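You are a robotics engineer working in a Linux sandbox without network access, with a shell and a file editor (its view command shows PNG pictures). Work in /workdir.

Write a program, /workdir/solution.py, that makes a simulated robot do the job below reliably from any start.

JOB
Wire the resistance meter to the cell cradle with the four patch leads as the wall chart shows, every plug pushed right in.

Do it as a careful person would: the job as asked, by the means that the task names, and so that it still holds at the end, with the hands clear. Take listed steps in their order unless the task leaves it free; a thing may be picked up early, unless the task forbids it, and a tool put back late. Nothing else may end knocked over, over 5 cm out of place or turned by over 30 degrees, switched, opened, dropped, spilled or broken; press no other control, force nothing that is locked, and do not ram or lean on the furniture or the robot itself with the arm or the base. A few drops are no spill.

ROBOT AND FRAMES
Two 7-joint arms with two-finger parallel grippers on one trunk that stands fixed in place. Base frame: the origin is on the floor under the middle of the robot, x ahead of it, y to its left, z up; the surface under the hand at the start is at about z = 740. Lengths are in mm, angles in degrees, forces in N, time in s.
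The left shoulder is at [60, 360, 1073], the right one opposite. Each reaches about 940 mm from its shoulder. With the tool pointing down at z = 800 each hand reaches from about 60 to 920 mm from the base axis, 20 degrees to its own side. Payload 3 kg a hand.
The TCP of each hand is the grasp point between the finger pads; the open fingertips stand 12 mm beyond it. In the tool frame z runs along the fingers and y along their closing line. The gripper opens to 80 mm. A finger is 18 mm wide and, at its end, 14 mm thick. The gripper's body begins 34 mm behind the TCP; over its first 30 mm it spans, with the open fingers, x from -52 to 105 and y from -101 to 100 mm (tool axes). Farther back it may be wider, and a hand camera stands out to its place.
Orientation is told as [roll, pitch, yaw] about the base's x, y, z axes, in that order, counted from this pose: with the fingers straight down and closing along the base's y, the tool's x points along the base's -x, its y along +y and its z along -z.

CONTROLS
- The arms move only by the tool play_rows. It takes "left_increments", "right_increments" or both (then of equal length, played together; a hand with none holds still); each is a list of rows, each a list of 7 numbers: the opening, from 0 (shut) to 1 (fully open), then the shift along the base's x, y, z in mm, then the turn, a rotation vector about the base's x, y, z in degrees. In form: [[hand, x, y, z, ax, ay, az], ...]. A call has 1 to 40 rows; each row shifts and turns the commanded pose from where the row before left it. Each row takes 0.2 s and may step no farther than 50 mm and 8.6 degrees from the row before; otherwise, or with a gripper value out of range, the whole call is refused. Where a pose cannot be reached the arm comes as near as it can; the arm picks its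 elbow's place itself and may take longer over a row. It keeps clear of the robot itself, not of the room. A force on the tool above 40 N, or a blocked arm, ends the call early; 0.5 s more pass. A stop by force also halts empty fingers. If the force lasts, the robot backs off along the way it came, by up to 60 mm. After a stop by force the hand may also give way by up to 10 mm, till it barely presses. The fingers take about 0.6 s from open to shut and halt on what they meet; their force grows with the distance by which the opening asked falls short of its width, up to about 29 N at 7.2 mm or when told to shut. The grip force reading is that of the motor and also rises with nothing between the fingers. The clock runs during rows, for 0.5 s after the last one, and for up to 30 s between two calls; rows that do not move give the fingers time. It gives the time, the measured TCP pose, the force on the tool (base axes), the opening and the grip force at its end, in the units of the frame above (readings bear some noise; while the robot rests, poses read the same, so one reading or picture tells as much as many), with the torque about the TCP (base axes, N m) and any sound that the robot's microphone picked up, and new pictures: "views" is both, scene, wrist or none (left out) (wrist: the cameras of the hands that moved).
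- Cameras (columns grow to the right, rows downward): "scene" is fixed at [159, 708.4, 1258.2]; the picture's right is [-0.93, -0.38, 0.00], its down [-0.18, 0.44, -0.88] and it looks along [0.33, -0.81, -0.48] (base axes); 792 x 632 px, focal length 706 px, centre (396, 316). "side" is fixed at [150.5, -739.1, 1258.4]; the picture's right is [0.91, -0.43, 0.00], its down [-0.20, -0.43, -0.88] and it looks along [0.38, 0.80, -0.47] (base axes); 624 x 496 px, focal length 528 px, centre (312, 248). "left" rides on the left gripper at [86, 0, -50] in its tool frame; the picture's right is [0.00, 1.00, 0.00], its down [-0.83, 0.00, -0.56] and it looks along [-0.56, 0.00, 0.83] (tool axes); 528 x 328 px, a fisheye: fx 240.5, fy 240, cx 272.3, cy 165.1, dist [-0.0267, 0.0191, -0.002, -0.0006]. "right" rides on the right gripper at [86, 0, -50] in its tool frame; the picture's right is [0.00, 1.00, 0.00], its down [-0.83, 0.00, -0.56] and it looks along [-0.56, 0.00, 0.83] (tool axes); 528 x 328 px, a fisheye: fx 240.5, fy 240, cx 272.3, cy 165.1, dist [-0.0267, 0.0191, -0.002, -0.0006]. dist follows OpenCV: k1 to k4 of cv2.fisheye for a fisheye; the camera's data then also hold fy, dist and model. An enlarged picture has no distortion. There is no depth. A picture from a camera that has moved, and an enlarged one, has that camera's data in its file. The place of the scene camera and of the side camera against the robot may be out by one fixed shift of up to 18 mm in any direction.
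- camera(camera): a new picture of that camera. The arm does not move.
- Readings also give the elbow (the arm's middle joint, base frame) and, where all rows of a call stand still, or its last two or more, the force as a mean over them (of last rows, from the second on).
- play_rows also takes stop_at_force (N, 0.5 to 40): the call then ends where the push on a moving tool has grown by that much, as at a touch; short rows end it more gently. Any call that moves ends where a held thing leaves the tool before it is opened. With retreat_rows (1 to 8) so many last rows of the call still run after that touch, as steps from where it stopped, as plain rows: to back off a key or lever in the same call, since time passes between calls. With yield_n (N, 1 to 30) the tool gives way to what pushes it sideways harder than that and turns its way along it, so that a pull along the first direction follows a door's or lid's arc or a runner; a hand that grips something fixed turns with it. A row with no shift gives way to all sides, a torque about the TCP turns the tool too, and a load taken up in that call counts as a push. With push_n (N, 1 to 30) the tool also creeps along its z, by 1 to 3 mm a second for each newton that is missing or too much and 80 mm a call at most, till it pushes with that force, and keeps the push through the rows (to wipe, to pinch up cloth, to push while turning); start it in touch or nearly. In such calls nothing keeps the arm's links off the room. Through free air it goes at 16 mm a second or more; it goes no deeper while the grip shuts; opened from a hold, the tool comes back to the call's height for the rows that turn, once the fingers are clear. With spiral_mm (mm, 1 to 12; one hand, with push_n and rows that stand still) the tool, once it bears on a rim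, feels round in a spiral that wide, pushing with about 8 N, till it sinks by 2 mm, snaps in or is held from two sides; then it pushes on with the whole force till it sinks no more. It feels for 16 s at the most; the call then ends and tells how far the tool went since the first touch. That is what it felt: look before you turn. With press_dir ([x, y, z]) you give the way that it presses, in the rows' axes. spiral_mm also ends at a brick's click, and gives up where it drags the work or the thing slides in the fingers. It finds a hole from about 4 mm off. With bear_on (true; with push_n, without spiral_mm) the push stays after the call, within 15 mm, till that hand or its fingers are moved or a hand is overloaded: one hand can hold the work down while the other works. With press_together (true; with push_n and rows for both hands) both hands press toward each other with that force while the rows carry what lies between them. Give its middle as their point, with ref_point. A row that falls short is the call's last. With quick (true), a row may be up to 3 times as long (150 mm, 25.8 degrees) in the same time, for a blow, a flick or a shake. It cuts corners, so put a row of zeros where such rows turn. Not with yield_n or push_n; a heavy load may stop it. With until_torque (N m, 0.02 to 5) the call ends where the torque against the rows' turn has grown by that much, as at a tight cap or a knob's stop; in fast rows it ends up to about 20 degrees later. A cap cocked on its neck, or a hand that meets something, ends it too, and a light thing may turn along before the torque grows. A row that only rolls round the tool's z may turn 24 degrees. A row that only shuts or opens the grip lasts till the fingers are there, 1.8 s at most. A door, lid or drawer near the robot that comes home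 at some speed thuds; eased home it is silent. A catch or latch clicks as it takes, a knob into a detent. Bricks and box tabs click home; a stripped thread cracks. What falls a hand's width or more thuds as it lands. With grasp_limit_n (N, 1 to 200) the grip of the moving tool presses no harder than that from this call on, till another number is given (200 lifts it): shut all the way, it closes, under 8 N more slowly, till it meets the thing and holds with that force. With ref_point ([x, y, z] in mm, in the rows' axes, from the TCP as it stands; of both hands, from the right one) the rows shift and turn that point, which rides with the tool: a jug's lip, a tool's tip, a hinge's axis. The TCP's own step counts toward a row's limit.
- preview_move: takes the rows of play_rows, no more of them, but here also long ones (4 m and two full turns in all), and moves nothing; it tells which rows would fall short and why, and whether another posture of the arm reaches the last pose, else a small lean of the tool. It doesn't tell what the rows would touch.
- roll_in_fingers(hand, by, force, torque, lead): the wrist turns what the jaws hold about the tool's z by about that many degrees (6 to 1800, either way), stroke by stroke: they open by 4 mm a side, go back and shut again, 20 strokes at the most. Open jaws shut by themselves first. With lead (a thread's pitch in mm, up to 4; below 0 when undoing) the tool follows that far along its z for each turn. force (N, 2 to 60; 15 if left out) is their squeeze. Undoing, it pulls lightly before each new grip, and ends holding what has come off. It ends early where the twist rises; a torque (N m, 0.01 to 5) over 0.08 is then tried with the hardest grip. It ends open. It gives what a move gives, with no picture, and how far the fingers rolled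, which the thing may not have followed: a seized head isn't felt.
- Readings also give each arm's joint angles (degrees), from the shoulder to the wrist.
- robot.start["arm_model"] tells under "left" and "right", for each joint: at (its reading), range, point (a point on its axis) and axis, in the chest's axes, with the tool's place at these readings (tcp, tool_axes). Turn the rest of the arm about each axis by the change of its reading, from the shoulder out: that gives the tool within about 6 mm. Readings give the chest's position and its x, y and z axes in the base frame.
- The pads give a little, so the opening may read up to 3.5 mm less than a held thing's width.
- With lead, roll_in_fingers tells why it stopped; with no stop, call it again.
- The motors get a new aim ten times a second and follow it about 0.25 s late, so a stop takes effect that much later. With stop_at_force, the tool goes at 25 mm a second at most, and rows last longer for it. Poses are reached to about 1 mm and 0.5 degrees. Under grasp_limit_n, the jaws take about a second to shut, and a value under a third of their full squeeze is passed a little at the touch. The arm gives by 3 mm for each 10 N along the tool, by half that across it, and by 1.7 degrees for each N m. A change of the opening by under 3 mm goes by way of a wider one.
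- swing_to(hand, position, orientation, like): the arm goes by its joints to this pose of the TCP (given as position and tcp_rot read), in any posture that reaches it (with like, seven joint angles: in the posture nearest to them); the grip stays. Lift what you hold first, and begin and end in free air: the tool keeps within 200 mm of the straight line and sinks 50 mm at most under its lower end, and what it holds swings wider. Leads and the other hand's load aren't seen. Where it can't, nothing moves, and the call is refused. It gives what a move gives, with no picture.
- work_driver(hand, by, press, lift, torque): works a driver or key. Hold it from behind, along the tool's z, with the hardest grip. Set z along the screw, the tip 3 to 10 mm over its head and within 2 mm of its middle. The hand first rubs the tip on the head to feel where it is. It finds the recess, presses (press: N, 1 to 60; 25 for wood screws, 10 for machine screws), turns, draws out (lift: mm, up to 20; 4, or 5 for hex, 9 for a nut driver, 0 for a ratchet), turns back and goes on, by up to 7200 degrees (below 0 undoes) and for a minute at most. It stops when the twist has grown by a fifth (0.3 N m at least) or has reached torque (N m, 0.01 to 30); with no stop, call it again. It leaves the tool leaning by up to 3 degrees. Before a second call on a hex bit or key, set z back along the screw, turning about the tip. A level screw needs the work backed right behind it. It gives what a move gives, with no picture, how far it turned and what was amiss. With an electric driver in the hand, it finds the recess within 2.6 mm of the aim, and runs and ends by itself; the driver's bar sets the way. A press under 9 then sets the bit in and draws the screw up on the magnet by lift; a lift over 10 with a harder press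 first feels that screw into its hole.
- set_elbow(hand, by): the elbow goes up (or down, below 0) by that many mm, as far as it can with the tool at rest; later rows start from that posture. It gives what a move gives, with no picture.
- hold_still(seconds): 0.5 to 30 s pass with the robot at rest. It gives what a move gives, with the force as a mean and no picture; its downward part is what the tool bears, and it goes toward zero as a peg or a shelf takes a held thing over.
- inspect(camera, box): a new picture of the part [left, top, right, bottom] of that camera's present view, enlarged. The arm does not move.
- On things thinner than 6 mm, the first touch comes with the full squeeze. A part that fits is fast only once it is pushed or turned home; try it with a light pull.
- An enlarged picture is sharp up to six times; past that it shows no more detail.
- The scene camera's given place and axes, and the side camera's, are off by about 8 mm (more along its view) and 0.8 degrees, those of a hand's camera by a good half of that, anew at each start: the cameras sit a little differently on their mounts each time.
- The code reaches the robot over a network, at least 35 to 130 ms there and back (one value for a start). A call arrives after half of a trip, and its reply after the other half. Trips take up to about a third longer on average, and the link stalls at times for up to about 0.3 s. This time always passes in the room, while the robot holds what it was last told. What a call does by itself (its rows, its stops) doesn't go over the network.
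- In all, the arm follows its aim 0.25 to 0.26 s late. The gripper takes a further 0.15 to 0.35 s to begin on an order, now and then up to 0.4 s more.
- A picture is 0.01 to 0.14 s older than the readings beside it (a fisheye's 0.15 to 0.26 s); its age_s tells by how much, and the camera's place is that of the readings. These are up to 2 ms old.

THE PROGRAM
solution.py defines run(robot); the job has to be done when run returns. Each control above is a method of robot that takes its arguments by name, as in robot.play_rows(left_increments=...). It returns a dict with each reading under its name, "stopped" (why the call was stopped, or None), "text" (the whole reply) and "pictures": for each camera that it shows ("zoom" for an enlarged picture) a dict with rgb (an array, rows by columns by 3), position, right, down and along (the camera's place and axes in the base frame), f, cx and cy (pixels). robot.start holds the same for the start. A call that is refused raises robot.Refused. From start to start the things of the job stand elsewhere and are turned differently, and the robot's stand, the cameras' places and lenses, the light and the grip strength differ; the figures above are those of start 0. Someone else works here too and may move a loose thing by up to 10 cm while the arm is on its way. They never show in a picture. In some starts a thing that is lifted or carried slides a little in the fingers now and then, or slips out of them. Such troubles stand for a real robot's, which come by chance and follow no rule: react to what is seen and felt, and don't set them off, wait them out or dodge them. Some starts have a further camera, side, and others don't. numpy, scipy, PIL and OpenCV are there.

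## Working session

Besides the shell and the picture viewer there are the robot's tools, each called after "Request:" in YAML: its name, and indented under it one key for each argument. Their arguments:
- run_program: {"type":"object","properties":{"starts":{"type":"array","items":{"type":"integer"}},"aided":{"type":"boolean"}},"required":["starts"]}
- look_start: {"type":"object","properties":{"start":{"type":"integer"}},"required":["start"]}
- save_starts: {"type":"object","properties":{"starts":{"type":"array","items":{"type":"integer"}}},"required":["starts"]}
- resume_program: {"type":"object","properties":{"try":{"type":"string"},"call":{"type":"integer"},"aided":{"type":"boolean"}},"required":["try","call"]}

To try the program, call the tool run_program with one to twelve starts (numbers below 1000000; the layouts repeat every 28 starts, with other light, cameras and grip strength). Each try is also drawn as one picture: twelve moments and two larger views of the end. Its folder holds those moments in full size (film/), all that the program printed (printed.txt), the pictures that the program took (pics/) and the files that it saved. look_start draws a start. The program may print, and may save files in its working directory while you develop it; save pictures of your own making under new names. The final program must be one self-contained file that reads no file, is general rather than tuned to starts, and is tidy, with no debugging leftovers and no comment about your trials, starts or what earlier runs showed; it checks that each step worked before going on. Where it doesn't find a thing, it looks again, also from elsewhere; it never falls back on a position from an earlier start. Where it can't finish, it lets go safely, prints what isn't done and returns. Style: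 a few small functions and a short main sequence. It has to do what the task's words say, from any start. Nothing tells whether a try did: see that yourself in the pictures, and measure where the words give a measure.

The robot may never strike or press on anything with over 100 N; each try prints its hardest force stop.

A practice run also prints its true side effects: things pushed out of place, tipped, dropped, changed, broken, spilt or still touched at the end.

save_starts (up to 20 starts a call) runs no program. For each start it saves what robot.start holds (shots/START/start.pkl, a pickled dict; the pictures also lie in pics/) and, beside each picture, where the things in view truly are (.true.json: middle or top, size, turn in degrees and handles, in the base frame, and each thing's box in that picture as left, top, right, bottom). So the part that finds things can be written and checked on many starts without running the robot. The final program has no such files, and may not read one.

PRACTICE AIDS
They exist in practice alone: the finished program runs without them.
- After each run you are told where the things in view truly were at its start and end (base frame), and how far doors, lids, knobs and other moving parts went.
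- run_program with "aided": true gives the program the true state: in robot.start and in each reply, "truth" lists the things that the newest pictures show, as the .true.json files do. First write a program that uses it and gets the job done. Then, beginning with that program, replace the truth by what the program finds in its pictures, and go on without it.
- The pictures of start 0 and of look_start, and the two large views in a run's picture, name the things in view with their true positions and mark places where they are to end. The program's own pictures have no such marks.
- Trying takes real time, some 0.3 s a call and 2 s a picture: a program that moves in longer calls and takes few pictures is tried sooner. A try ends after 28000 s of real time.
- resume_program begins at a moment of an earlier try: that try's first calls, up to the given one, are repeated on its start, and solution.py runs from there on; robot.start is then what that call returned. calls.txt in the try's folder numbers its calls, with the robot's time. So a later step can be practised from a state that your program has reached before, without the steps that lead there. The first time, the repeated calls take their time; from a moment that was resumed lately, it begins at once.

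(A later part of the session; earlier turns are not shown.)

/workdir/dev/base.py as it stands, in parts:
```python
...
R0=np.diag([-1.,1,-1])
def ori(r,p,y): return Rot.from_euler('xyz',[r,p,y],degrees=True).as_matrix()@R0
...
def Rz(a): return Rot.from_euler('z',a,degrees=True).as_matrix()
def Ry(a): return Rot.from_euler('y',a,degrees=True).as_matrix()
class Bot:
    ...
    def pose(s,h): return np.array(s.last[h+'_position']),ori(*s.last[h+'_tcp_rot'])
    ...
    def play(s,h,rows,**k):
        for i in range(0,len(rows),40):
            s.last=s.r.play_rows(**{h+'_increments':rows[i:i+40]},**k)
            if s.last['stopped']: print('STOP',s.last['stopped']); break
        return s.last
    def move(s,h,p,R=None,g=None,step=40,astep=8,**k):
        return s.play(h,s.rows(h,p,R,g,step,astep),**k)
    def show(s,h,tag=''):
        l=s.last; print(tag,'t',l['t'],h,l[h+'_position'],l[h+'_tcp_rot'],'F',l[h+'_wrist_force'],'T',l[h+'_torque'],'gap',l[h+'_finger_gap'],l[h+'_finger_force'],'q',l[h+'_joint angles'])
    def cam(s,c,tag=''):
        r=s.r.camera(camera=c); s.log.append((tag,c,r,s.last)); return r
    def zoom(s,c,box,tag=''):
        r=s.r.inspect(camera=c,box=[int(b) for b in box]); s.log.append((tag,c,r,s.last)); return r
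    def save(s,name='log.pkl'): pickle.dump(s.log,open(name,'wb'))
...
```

```bash
cd /workdir/runs/003_start0; ls . pics film; cat calls.txt; head -c 6000 printed.txt | cut -c1-600
```

```text
.:
calls.txt
film
film.png
log.pkl
pics
printed.txt
solution.py

film:
00_0s.png
01_0s.png
02_5s.png
03_5s.png
04_5s.png
05_11s.png
06_11s.png
07_16s.png
08_16s.png
09_16s.png
10_16s.png
11_16s.png

pics:
000_left.json
000_left.png
000_right.json
000_right.png
000_scene.json
000_scene.png
000_side.json
000_side.png
003_left.json
003_left.png
006_left.json
006_left.png
007_zoom.json
007_zoom.png
008_zoom.json
008_zoom.png
009_zoom.json
009_zoom.png
012_right.json
012_right.png
013_zoom.json
013_zoom.png
018_left.json
018_left.png
019_zoom.json
019_zoom.png
020_scene.json
020_scene.png
021_side.json
021_side.png
022_zoom.json
022_zoom.png
1 1.8 s play_rows
2 3.7 s play_rows
3 3.8 s camera
4 5.2 s play_rows
5 5.3 s camera
6 5.3 s inspect
7 5.4 s inspect
8 5.5 s inspect
9 6.9 s play_rows
10 8.9 s play_rows
11 9.0 s camera
12 9.0 s inspect
13 11.1 s play_rows
14 13.9 s play_rows
15 15.3 s play_rows
16 15.3 s camera
17 15.5 s inspect
18 15.5 s camera
19 15.6 s camera
20 15.7 s inspect
dict_keys(['stopped', 'text', 't', 'left_position', 'left_tcp_rot', 'left_wrist_force', 'left_torque', 'left_finger_gap', 'left_finger_force', 'left_joint angles', 'left_elbow', 'right_position', 'right_tcp_rot', 'right_wrist_force', 'right_torque', 'right_finger_gap', 'right_finger_force', 'right_joint angles', 'right_elbow', 'chest position', 'chest axes', 'truth', 'pictures', 'arm_model'])
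[{'name': 'red patch lead', 'centre': [390.0, 22.0, 742.0], 'corners': [[348.0, 249.0, 746.0], [429.0, -207.0, 746.0], [429.0, -207.0, 746.0], [348.0, 249.0, 746.0]], 'top_z': 746.0}, {'name': 'red banana plug', 'centre': [343.0, 276.0, 746.0], 'size': [12.0, 12.0, 54.0], 'yaw': 10.0, 'tilt': 90, 'foot_top_z': [738.0, 753.0]}, {'name': 'red banana plug', 'centre': [433.0, -234.0, 746.0], 'size': [12.0, 12.0, 54.0], 'yaw': 10.0, 'tilt': 90, 'foot_top_z': [738.0, 753.0]}, {'name': 'yellow patch lead', 'centre': [340.0, -73.0, 742.0], 'corners': [[326.0, 158.0, 746.0], [349.0, -305.0, 746.0], [34
 t 1.8 right [420.6, -301.2, 998.3] [0.0, -0.1, 0.0] F [-0.5, -0.9, -0.3] T [0.01, -0.01, -0.01] gap 80.1 0.1 q [5.8, -26.8, 3.6, 157.3, 2.1, 49.4, 7.6]
t: 1.8
left_position: [590.9, 154.3, 1128.9]
left_tcp_rot: [0.0, 0.0, 0.1]
left_wrist_force: [0.3, -0.1, 0.0]
left_torque: [0.02, 0.01, -0.01]
left_finger_gap: 80.1
left_finger_force: 0.1
left_joint angles: [14.2, 1.7, 7.1, 107.8, -0.2, 70.5, 21.4]
left_elbow: [143.6, 330.3, 1387.5]
right_position: [420.6, -301.2, 998.3]
right_tcp_rot: [0.0, -0.1, 0.0]
right_wrist_force: [-0.5, -0.9, -0.3]
right_torque: [0.01, -0.01, -0.01]
right_finger_gap: 80.1
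right_finger_force: 0.1
right_joint angles: [5.8, -26.8, 3.6, 157.3, 2.1, 49.4, 7.6]
right_elbow: [-6.8, -362.1, 1389.4]
right joints allow a turn about the tool's z of: [160.0, -260.0]
chest position: [0.0, -0.1, 1073.0]
chest axes: [[1.0, 0.0, -0.0001], [0.0, 1.0, 0.0], [0.0001, 0.0, 1.0]]
 t 3.7 left [399.1, 100.2, 1000.1] [0.0, -0.1, 0.1] F [-0.8, 0.4, 1.0] T [0.01, 0.01, 0.0] gap 80.1 0.0 q [21.8, -15.8, 15.7, 146.7, 5.5, 48.6, 33.3]
dict_keys(['stopped', 'text', 'taken', 'truth', 'pictures']) taken
 t 5.2 left [440.3, 67.8, 881.1] [0.1, -19.6, -0.2] F [-0.7, -0.3, -0.2] T [-0.01, -0.04, -0.03] gap 80.1 0.0 q [15.1, 6.8, 19.3, 146.7, -52.3, 16.6, 83.0]
2.29 times; it has an f, cx and cy of its own {'position': array([343.1,  67.3, 899.6]), 'right': array([3.4e-03, 1.0e+00, 7.0e-04]), 'down': array([ 0.5898, -0.0026,  0.8075]), 'along': array([ 0.8075, -0.0024, -0.5898]), 'f': 550.2, 'cx': 264.7, 'cy': 372.3, 'age_s': 0.211, 'rgb': (528, 528, 3)}
5.77 times; it has an f, cx and cy of its own {'position': array([343.4,  67.4, 899.1]), 'right': array([3.1e-03, 1.0e+00, 4.0e-04]), 'down': array([ 0.5899, -0.0022,  0.8074]), 'along': array([ 0.8074, -0.0023, -0.5899]), 'f': 1388.7, 'cx': 265.7, 'cy': 489.1, 'age_s': 0.191, 'rgb': (528, 528, 3)}
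0.51 times; it has an f, cx and cy of its own {'position': array([343.9,  67.4, 898.8]), 'right': array([2.7e-03, 1.0e+00, 4.0e-04]), 'down': array([ 0.5906, -0.0019,  0.807 ]), 'along': array([ 0.807 , -0.002 , -0.5906]), 'f': 123.1, 'cx': 263.8, 'cy': 263.8, 'age_s': 0.194, 'rgb': (528, 528, 3)}
 t 6.9 left [401.1, 200.0, 948.7] [-0.3, -0.5, -0.1] F [0.4, -0.7, -0.8] T [0.04, 0.0, 0.01] gap 80.1 0.0 q [19.3, -18.4, 6.2, 158.8, 3.2, 39.0, 22.6]
 t 8.9 right [439.2, -179.2, 877.8] [-0.1, -20.0, -0.2] F [0.3, -0.5, 0.2] T [0.01, 0.0, -0.01] gap 80.1 0.0 q [-21.4, -0.1, 39.6, 157.5, -60.6, 7.2, 77.8]
 t 11.1 right [440.3, -179.9, 952.1] [0.3, -0.2, 0.1] F [0.0, 1.1, -0.3] T [0.0, -0.03, -0.02] gap 80.1 0.0 q [11.0, -11.3, 14.6, 150.7, 4.8, 40.0, 21.7]
 t 13.9 left [343.0, 278.0, 899.5] [0.1, 0.2, -80.0] F [0.5, 0.2, 0.4] T [-0.02, 0.01, 0.01] gap 80.1 0.1 q [35.1, -27.1, -25.3, 173.9, -21.5, 32.8, -49.3]
 t 15.3 left [342.4, 275.1, 790.5] [0.0, 30.2, -79.8] F [-0.6, -0.4, 1.2] T [-0.02, -0.05, 0.01] gap 31.5 0.1 q [35.4, 9.3, -10.5, 159.4, -40.1, 36.8, -17.3]
13.67117977142334
```

View /workdir/runs/003_start0/film.png

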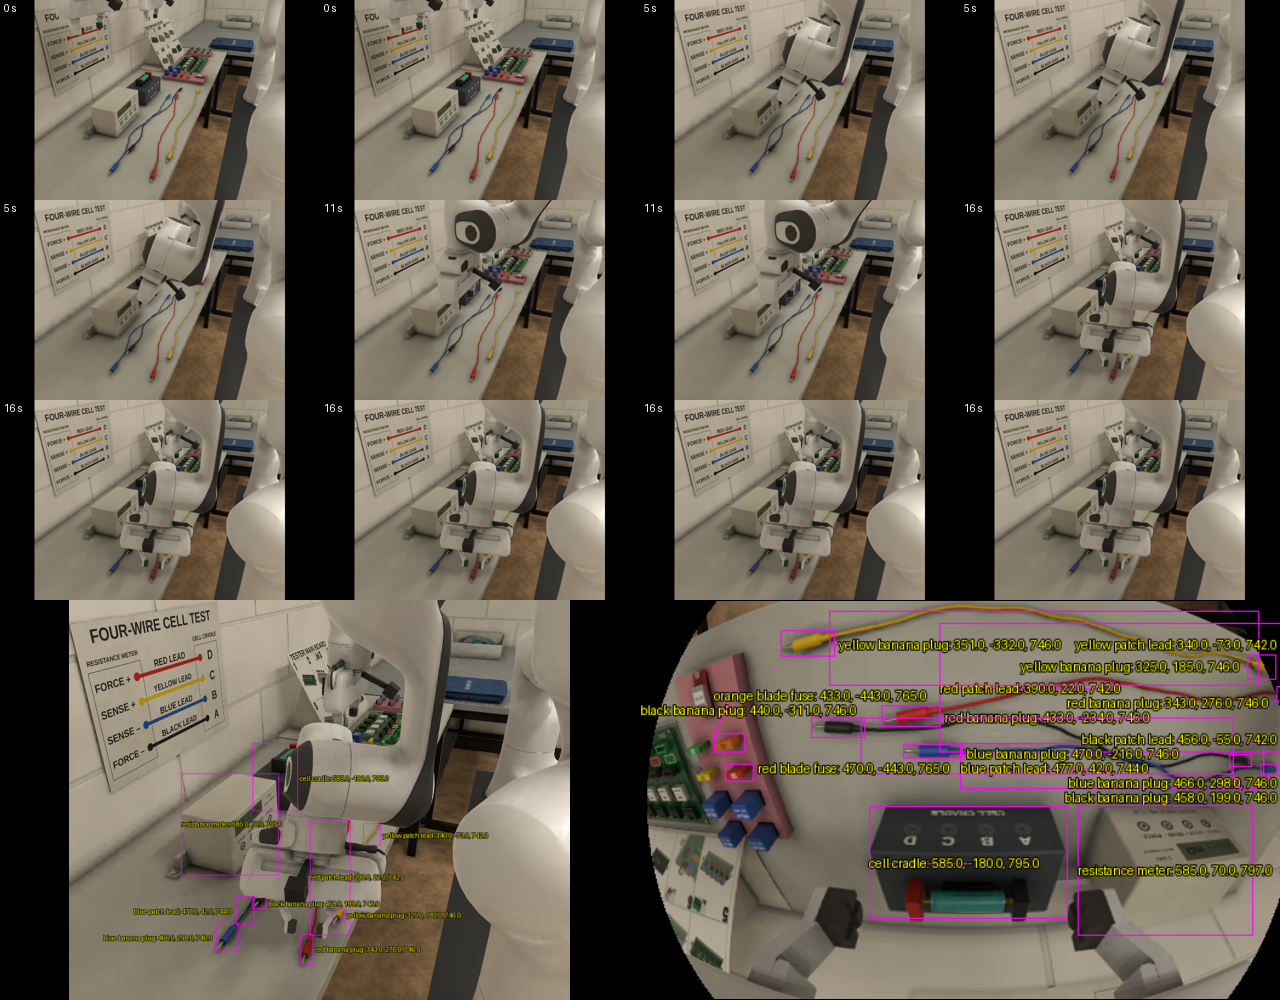

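```bash
cd /workdir/runs/003_start0/pics; cat > /workdir/dev/mont.py <<'E'
import sys,cv2,numpy as np
out=sys.argv[1]; cols=int(sys.argv[2]); fs=sys.argv[3:]
ims=[cv2.imread(f) for f in fs]
H=max(i.shape[0] for i in ims);W=max(i.shape[1] for i in ims)
rows=(len(ims)+cols-1)//cols
M=np.zeros((H*rows,W*cols,3),np.uint8)
for k,(i,f) in enumerate(zip(ims,fs)):
    r,c=divmod(k,cols); i=i.copy(); cv2.putText(i,f.split('/')[-1][:-4],(3,14),0,.5,(0,255,0),1); M[r*H:r*H+i.shape[0],c*W:c*W+i.shape[1]]=i
cv2.imwrite(out,M)
E
python3 /workdir/dev/mont.py /tmp/a.png 3 003_left.png 006_left.png 007_zoom.png 008_zoom.png 009_zoom.png 012_right.png 013_zoom.png 018_left.png 019_zoom.png
```

```text
(no output)
```

View /tmp/a.png

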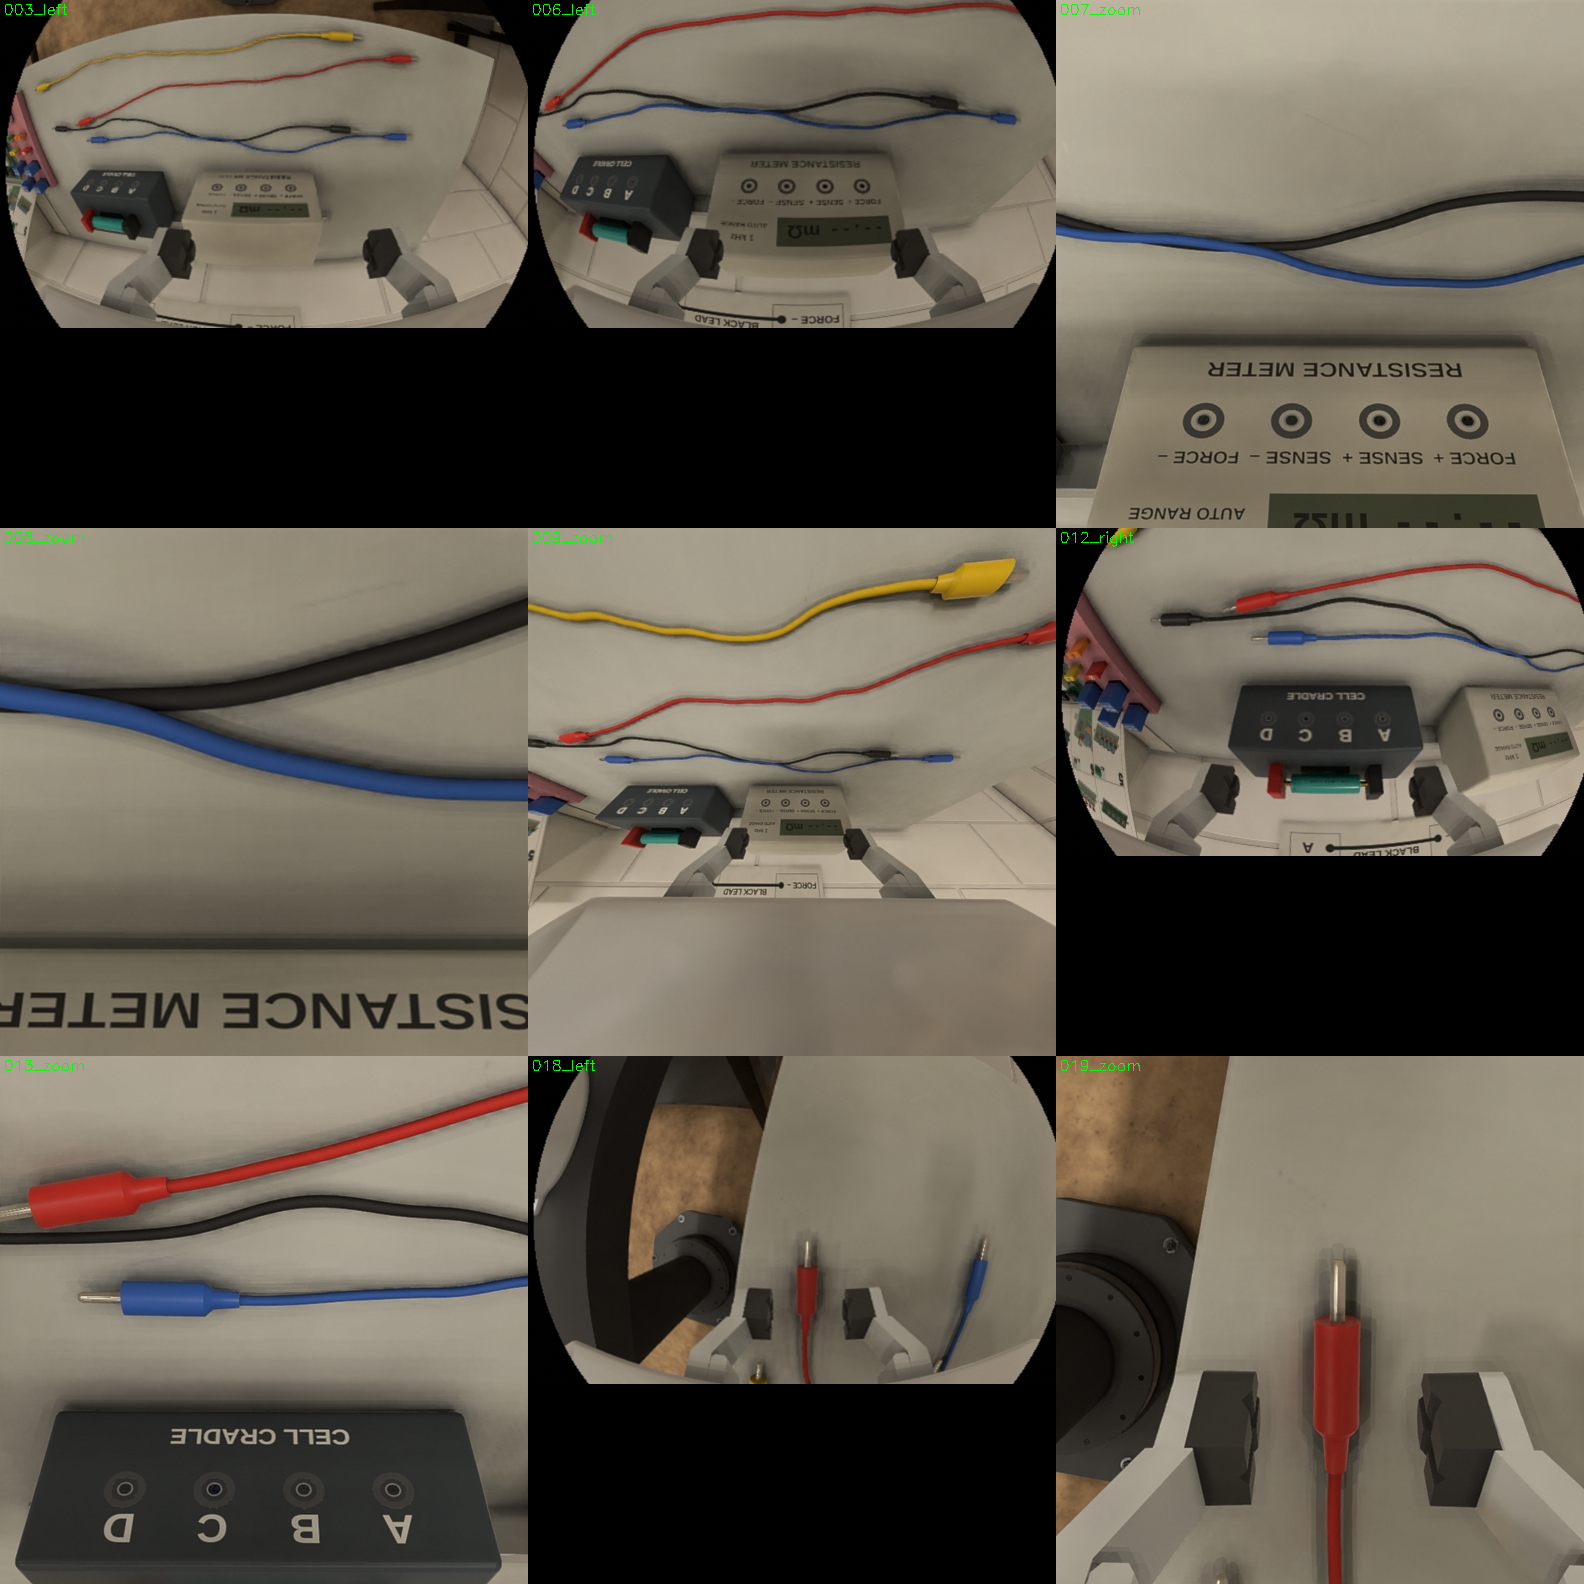

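View /workdir/runs/003_start0/pics/022_zoom.png

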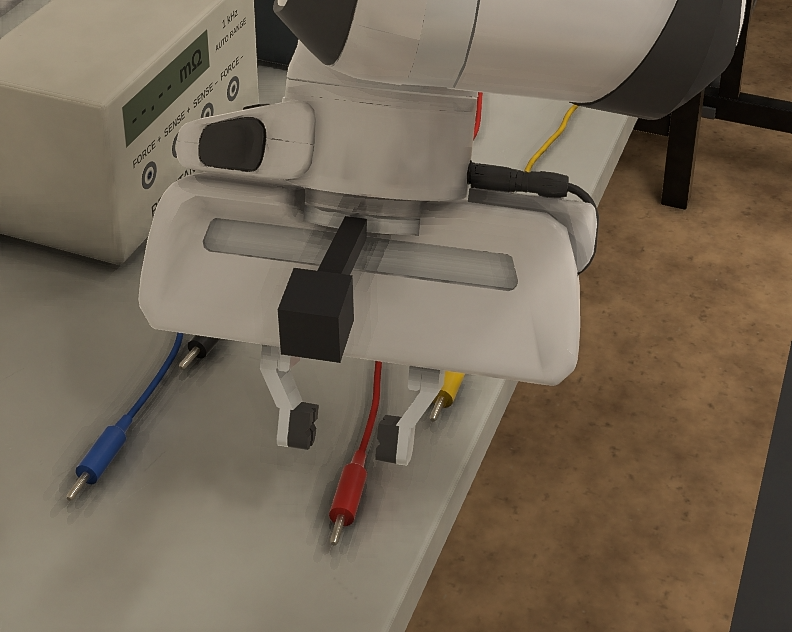

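```bash
cd /workdir/runs/003_start0; cat > /tmp/g.py <<'E'
import pickle,numpy as np
L=pickle.load(open('log.pkl','rb'))
def ray(p,u,v): 
    d=p['along']+p['right']*(u-p['cx'])/p['f']+p['down']*(v-p['cy'])/p['f']; return p['position'],d
def hit(p,u,v,ax,val):
    o,d=ray(p,u,v); return np.round(o+d*(val-o[ax])/d[ax],1)
for i,l in enumerate(L): print(i,l[0],l[1],list(l[2]['pictures']))
p=L[2][2]['pictures']['zoom']
for u,v in[(147,420),(235,420),(323,420),(411,421),(76,347),(478,348),(126,420),(168,420)]: print(hit(p,u,v,0,535))
p=L[6][2]['pictures']['zoom']
for u,v in[(124,433),(214,433),(303,433),(393,433),(56,357),(464,358),(15,505),(501,507)]: print(hit(p,u,v,0,535))
p=L[8][2]['pictures']['zoom']
for u,v in[(282,202),(281,264),(258,266),(304,266),(258,372),(304,372),(270,381),(292,381),(280,417)]: print(hit(p,u,v,2,746))
E
python3 /tmp/g.py
```

```text
0 top left ['left']
1 meter left ['left']
2 meterz left ['zoom']
3 meterz left ['zoom']
4 meterz left ['zoom']
5 cradle right ['right']
6 cradlez right ['zoom']
7 plug left ['left']
8 plugz left ['zoom']
9  scene ['scene']
10  side ['side']
11  scene ['zoom']
[535.   18.9 783.3]
[535.   54.6 783.4]
[535.   90.4 783.5]
[535.  126.  784.1]
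[535.  -17.7 745.1]
[535.  161.8 746.3]
[535.   10.3 783.3]
[535.   27.4 783.3]
[ 535.  -236.   786.1]
[ 535.  -199.7  786.1]
[ 535.  -163.9  786.2]
[ 535.  -127.7  786.2]
[ 535.  -272.   747.5]
[535.  -91.3 748.4]
[ 535.  -271.8  816.5]
[535.  -92.1 817.4]
[342.8 303.6 746. ]
[345.4 287.7 746. ]
[339.7 286.2 746. ]
[351.3 288.3 746. ]
[344.5 258.5 746. ]
[356.4 260.6 746. ]
[348.1 256.7 746. ]
[353.7 257.7 746. ]
[352.3 247.6 746. ]
```

```bash
cd /workdir/dev; cat > e2.py <<'E'
def run(robot):
    b=Bot(robot)
    def still(h,n=2,**k): b.play(h,[[b.grip[h],0,0,0,0,0,0]]*n,**k); b.show(h,'  still')
    TH=34
    b.move('right',[420,-300,1000]); b.show('right'); still('right'); still('right'); still('right',5)
    b.move('left',[400,200,950],ori(0,0,-40)); b.show('left'); still('left'); still('left'); still('left',5)
    a=np.radians(100); u=np.array([np.cos(a),np.sin(a),0])
    c=np.array([343,276,746.])
    R=Rz(100-180)@Ry(TH)@R0
    g=c-u*8; g[2]=740+15+1
    b.move('left',g+[0,0,50],R,g=0.3); b.show('left'); still('left',4)
    b.cam('left'); b.zoom('left',[212,150,332,270],'pre')
    b.move('left',g+[0,0,6],R); b.show('left'); still('left',4)
    b.move('left',g+[0,0,-6],R,step=1,stop_at_force=3); b.show('left','touch'); print(b.last['text']); still('left',4)
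    p,_=b.pose('left')
    b.move('left',p+[0,0,1],R); b.show('left'); still('left',4)
    b.zoom('left',[212,150,332,270],'down')
    b.grip['left']=0; still('left',1); print(b.last['text']); still('left',4)
    b.zoom('left',[212,150,332,270],'closed')
    b.zoom('scene',[330,490,430,590])
    b.move('left',g+[0,0,80],R); b.show('left'); still('left',4)
    b.zoom('left',[212,150,332,270],'lifted')
    b.zoom('scene',[310,440,430,560])
    R=Rz(-180)@Ry(TH)@R0
    b.move('left',[420,124,830],R); b.show('left'); still('left',4)
    b.cam('left');b.cam('scene');b.cam('side')
    b.move('left',[430,124,795],R); b.show('left'); still('left',4)
    b.cam('left'); b.zoom('left',[122,0,422,300],'front')
    b.move('right',[500,-120,920],ori(0,0,0)); 
    b.move('right',[500,-100,900],Rz(90)@Ry(-30)@R0,g=1); b.show('right'); still('right',4)
    b.move('left',[490,124,795],R); b.show('left'); still('left',4)
    b.cam('left'); b.cam('right');b.cam('scene');b.cam('side')
    b.save()
E
cat base.py e2.py > ../solution.py
```

```text
(no output)
```

Request:
run_program:
  starts: [0]
  aided: true

```text
start 0: the program ran to its end; ended at 44 s after 45 calls; force stops 0; side effects: kw red lead a is still touched; picture: runs/004_start0/film.png
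truly, at the start (base frame, mm): red patch lead middle [390.0, 22.0, 742.0]; red banana plug middle [343.0, 276.0, 746.0], turned 10.0 degrees; red banana plug middle [433.0, -234.0, 746.0], turned 10.0 degrees; yellow patch lead middle [340.0, -73.0, 742.0]; yellow banana plug middle [325.0, 185.0, 746.0], turned 3.0 degrees; yellow banana plug middle [351.0, -332.0, 746.0], turned 3.0 degrees; blue patch lead middle [477.0, 42.0, 744.0]; blue banana plug middle [466.0, 298.0, 746.0], turned 2.0 degrees; blue banana plug middle [470.0, -216.0, 746.0], turned -1.0 degrees; black patch lead middle [456.0, -55.0, 742.0]; black banana plug middle [458.0, 199.0, 746.0], turned -3.0 degrees; black banana plug middle [440.0, -311.0, 746.0], turned -8.0 degrees; resistance meter middle [585.0, 70.0, 797.0], turned -90.0 degrees; cell cradle middle [585.0, -180.0, 795.0], turned -90.0 degrees; blue relay middle [563.0, -443.0, 773.0], turned -90.0 degrees; blue relay middle [513.0, -443.0, 773.0], turned -90.0 degrees
truly, at the end (base frame, mm): red patch lead middle [382.0, -24.0, 752.0]; red banana plug middle [499.0, 122.0, 785.0], turned -89.0 degrees; red banana plug middle [434.0, -257.0, 746.0], turned 19.0 degrees; yellow patch lead middle [339.0, -73.0, 742.0]; yellow banana plug middle [325.0, 185.0, 746.0], turned 3.0 degrees; yellow banana plug middle [351.0, -332.0, 746.0], turned 3.0 degrees; blue patch lead middle [477.0, 42.0, 744.0]; blue banana plug middle [466.0, 298.0, 746.0], turned 2.0 degrees; blue banana plug middle [470.0, -216.0, 746.0], turned -1.0 degrees; black patch lead middle [456.0, -55.0, 742.0]; black banana plug middle [458.0, 199.0, 746.0], turned -3.0 degrees; black banana plug middle [440.0, -311.0, 746.0], turned -7.0 degrees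; resistance meter middle [585.0, 70.0, 797.0], turned -90.0 degrees; cell cradle middle [585.0, -180.0, 795.0], turned -90.0 degrees; blue relay middle [513.0, -443.0, 773.0], turned -90.0 degrees; red blade fuse middle [470.0, -443.0, 765.0], turned -90.0 degrees
 [-0.2, 0.2, -0.1]
left_mean force: [0.01, -0.08, -0.31]
left_torque: [0.01, -0.03, 0.02]
left_finger_gap: 10.6
left_finger_force: 29.3
left_joint angles: [17.3, 18.9, 8.4, 153.6, -49.0, 40.9, -7.5]
left_elbow: [229.7, 296.2, 1347.2]
right_position: [420.5, -301.1, 999.2]
right_tcp_rot: [0.0, 0.0, 0.0]
right_wrist_force: [-0.6, 0.2, 0.5]
right_mean force: [0.01, -0.05, -0.05]
right_torque: [-0.05, -0.01, -0.02]
right_finger_gap: 80.1
right_finger_force: 0.1
right_joint angles: [5.8, -26.8, 3.6, 157.2, 2.1, 49.6, 7.6]
right_elbow: [-9.6, -360.1, 1392.6]
left joints allow a turn about the tool's z of: [210.0, -130.0]
chest position: [-0.1, -0.1, 1073.0]
chest axes: [[1.0, 0.0, 0.0], [0.0, 1.0, 0.0], [0.0, 0.0, 1.0]]
  still t 25.1 left [344.3, 267.1, 756.2] [-0.1, 34.0, -80.1] F [0.3, -0.1, -0.3] T [0.02, 0.0, 0.03] gap 10.6 29.1 q [17.3, 18.9, 8.4, 153.6, -49.0, 40.9, -7.5]
 t 26.2 left [343.6, 268.5, 835.3] [-0.2, 34.0, -80.2] F [-0.3, -0.2, -0.5] T [0.05, 0.05, 0.01] gap 10.6 29.2 q [16.1, 1.6, 12.5, 158.7, -35.9, 48.7, -20.5]
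  still t 27.6 left [343.5, 268.4, 835.3] [-0.1, 34.0, -80.1] F [0.3, -0.1, -0.5] T [-0.02, 0.02, 0.0] gap 10.6 29.2 q [16.2, 1.6, 12.5, 158.7, -35.9, 48.8, -20.4]
 t 30.9 left [421.9, 124.8, 830.4] [0.4, 33.8, -179.6] F [-0.1, -0.4, 0.4] T [-0.02, 0.0, 0.02] gap 10.6 28.5 q [17.5, 10.7, 13.2, 148.4, -115.9, 20.5, -37.6]
  still t 32.3 left [421.4, 124.6, 830.2] [0.2, 34.0, -179.7] F [0.5, 0.3, 0.6] T [-0.01, -0.02, 0.03] gap 10.6 28.6 q [17.6, 10.6, 13.3, 148.5, -115.9, 20.8, -37.5]
 t 33.4 left [429.8, 123.0, 795.1] [0.1, 33.9, 179.8] F [-0.3, -0.2, 0.3] T [0.01, -0.03, 0.02] gap 10.6 29.0 q [17.3, 18.1, 13.6, 144.7, -122.7, 23.6, -31.6]
  still t 34.7 left [429.7, 123.8, 795.3] [0.2, 34.0, 180.0] F [0.6, 0.1, 0.2] T [0.01, -0.02, -0.04] gap 10.6 28.9 q [17.2, 18.0, 13.6, 144.8, -122.8, 23.7, -31.4]
 t 39.6 right [498.6, -99.4, 899.2] [0.1, -30.0, 90.1] F [1.5, 0.7, -0.3] T [0.02, 0.01, 0.02] gap 80.1 0.0 q [-4.5, 9.4, 32.1, 139.8, 52.0, 27.9, -109.3]
  still t 41.0 right [498.4, -98.7, 899.1] [0.2, -30.0, 90.1] F [0.6, -0.4, -0.3] T [0.03, 0.01, 0.0] gap 80.1 0.1 q [-4.4, 9.5, 32.1, 139.8, 52.0, 27.9, -109.2]
 t 42.1 left [490.1, 122.4, 795.3] [-0.2, 34.2, 179.8] F [-0.5, 0.4, 0.1] T [0.02, -0.02, 0.03] gap 10.6 28.8 q [15.6, 22.9, 10.8, 136.2, -120.4, 20.6, -38.8]
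  still t 43.5 left [490.1, 122.5, 795.1] [-0.2, 34.1, 179.8] F [0.0, -0.1, 0.4] T [-0.01, -0.01, 0.01] gap 10.6 28.9 q [15.6, 23.0, 10.8, 136.1, -120.4, 20.6, -38.8]
```

```bash
cd /workdir/runs/004_start0; grep -E "^ +(t|still)|^touch|STOP|stopped|ouch" printed.txt | head -24; ls pics/*.png; cd pics; python3 /workdir/dev/mont.py /tmp/a.png 3 $(ls 0[1-9]*.png | head -9); python3 /workdir/dev/mont.py /tmp/b.png 3 $(ls 0[1-9]*.png | tail -n +10)
```

```text
 t 1.8 right [420.0, -300.9, 998.4] [0.0, -0.1, 0.0] F [-0.5, -0.8, -0.2] T [0.0, -0.01, -0.01] gap 80.1 0.1 q [5.8, -26.9, 3.6, 157.4, 2.1, 49.4, 7.7]
  still t 2.8 right [420.5, -301.1, 999.2] [0.0, 0.0, 0.0] F [-0.7, -0.7, -0.5] T [0.02, 0.05, 0.0] gap 80.1 0.0 q [5.8, -26.8, 3.6, 157.2, 2.1, 49.6, 7.6]
  still t 3.7 right [420.5, -301.1, 999.2] [0.0, 0.0, 0.0] F [-0.7, -0.7, 0.1] T [-0.03, -0.01, 0.02] gap 80.1 0.0 q [5.8, -26.8, 3.6, 157.2, 2.1, 49.6, 7.6]
  still t 5.3 right [420.5, -301.1, 999.2] [0.0, 0.0, 0.0] F [-0.1, 0.0, 0.8] T [0.03, 0.01, -0.02] gap 80.1 0.0 q [5.8, -26.8, 3.6, 157.2, 2.1, 49.6, 7.6]
 t 7.2 left [399.7, 201.9, 947.2] [0.0, -0.3, -40.3] F [-0.7, 0.4, -0.3] T [0.0, -0.03, 0.04] gap 80.1 0.0 q [19.4, -18.4, 5.9, 159.1, 3.1, 39.0, -17.6]
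  still t 8.2 left [400.1, 201.8, 947.4] [-0.1, -0.2, -40.1] F [-0.3, 0.9, 0.1] T [0.0, 0.01, 0.0] gap 80.1 0.1 q [19.4, -18.3, 5.9, 158.9, 3.1, 39.2, -17.5]
  still t 9.2 left [400.1, 201.8, 947.4] [-0.1, -0.2, -40.1] F [0.0, -0.4, -0.4] T [0.03, 0.0, 0.03] gap 80.1 0.1 q [19.4, -18.3, 5.9, 158.9, 3.1, 39.2, -17.5]
  still t 10.8 left [400.1, 201.8, 947.4] [-0.1, -0.2, -40.1] F [0.0, 1.0, -0.2] T [0.01, 0.0, 0.02] gap 80.1 0.1 q [19.4, -18.3, 5.9, 158.9, 3.1, 39.2, -17.5]
 t 12.8 left [343.5, 267.1, 808.8] [0.4, 34.2, -79.8] F [1.0, -0.5, -0.6] T [-0.04, 0.01, 0.02] gap 23.5 0.1 q [16.8, 7.4, 11.2, 157.4, -40.6, 45.9, -15.3]
  still t 14.2 left [343.5, 267.1, 808.8] [0.4, 34.1, -79.9] F [-0.2, 0.1, 0.1] T [0.05, 0.0, 0.0] gap 23.5 0.0 q [16.7, 7.3, 11.1, 157.5, -40.6, 45.7, -15.4]
 t 15.3 left [345.1, 268.4, 761.7] [-0.2, 34.4, -79.7] F [0.7, -0.1, 0.3] T [0.0, 0.0, 0.02] gap 23.5 0.0 q [17.1, 17.9, 8.7, 153.7, -47.8, 41.9, -8.4]
  still t 16.6 left [345.0, 268.6, 761.9] [-0.2, 34.3, -79.8] F [0.6, -0.5, 0.1] T [0.02, 0.01, 0.01] gap 23.5 0.1 q [17.1, 17.8, 8.7, 153.8, -47.8, 41.8, -8.4]
STOP stopped in row 9 (left hand): the force on the tool changed by as much as was asked; the commanded pose now lies on the row's line, as far along as the tool got
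touch t 18.9 left [344.3, 267.0, 755.2] [-0.1, 34.0, -80.1] F [0.8, 0.4, -0.1] T [0.01, -0.03, 0.0] gap 23.5 0.1 q [17.4, 19.1, 8.3, 153.5, -49.2, 40.8, -7.3]
stopped in row 9 (left hand): the force on the tool changed by as much as was asked; the commanded pose now lies on the row's line, as far along as the tool got
  still t 20.3 left [344.3, 267.0, 755.2] [-0.1, 34.0, -80.1] F [-0.7, -0.1, 0.0] T [0.02, 0.0, -0.01] gap 23.5 0.0 q [17.4, 19.1, 8.3, 153.5, -49.2, 40.8, -7.3]
 t 21.1 left [344.3, 267.0, 756.3] [-0.1, 34.0, -80.2] F [-0.5, -0.1, -0.9] T [0.01, -0.02, 0.0] gap 23.5 0.1 q [17.3, 18.9, 8.4, 153.6, -49.0, 40.9, -7.5]
  still t 22.4 left [344.3, 267.1, 756.2] [-0.1, 34.0, -80.1] F [0.5, 0.0, 0.5] T [-0.02, -0.03, 0.0] gap 23.5 0.1 q [17.3, 18.9, 8.4, 153.6, -49.0, 40.9, -7.5]
  still t 23.7 left [344.3, 267.1, 756.2] [-0.1, 34.0, -80.1] F [-0.2, 0.2, -0.1] T [0.01, -0.03, 0.02] gap 10.6 29.3 q [17.3, 18.9, 8.4, 153.6, -49.0, 40.9, -7.5]
  still t 25.1 left [344.3, 267.1, 756.2] [-0.1, 34.0, -80.1] F [0.3, -0.1, -0.3] T [0.02, 0.0, 0.03] gap 10.6 29.1 q [17.3, 18.9, 8.4, 153.6, -49.0, 40.9, -7.5]
 t 26.2 left [343.6, 268.5, 835.3] [-0.2, 34.0, -80.2] F [-0.3, -0.2, -0.5] T [0.05, 0.05, 0.01] gap 10.6 29.2 q [16.1, 1.6, 12.5, 158.7, -35.9, 48.7, -20.5]
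  still t 27.6 left [343.5, 268.4, 835.3] [-0.1, 34.0, -80.1] F [0.3, -0.1, -0.5] T [-0.02, 0.02, 0.0] gap 10.6 29.2 q [16.2, 1.6, 12.5, 158.7, -35.9, 48.8, -20.4]
 t 30.9 left [421.9, 124.8, 830.4] [0.4, 33.8, -179.6] F [-0.1, -0.4, 0.4] T [-0.02, 0.0, 0.02] gap 10.6 28.5 q [17.5, 10.7, 13.2, 148.4, -115.9, 20.5, -37.6]
  still t 32.3 left [421.4, 124.6, 830.2] [0.2, 34.0, -179.7] F [0.5, 0.3, 0.6] T [-0.01, -0.02, 0.03] gap 10.6 28.6 q [17.6, 10.6, 13.3, 148.5, -115.9, 20.8, -37.5]
pics/000_left.png
pics/000_right.png
pics/000_scene.png
pics/000_side.png
pics/013_left.png
pics/014_zoom.png
pics/023_zoom.png
pics/026_zoom.png
pics/027_zoom.png
pics/031_zoom.png
pics/032_zoom.png
pics/035_left.png
pics/036_scene.png
pics/037_side.png
pics/040_left.png
pics/041_zoom.png
pics/048_left.png
pics/049_right.png
pics/050_scene.png
pics/051_side.png
```

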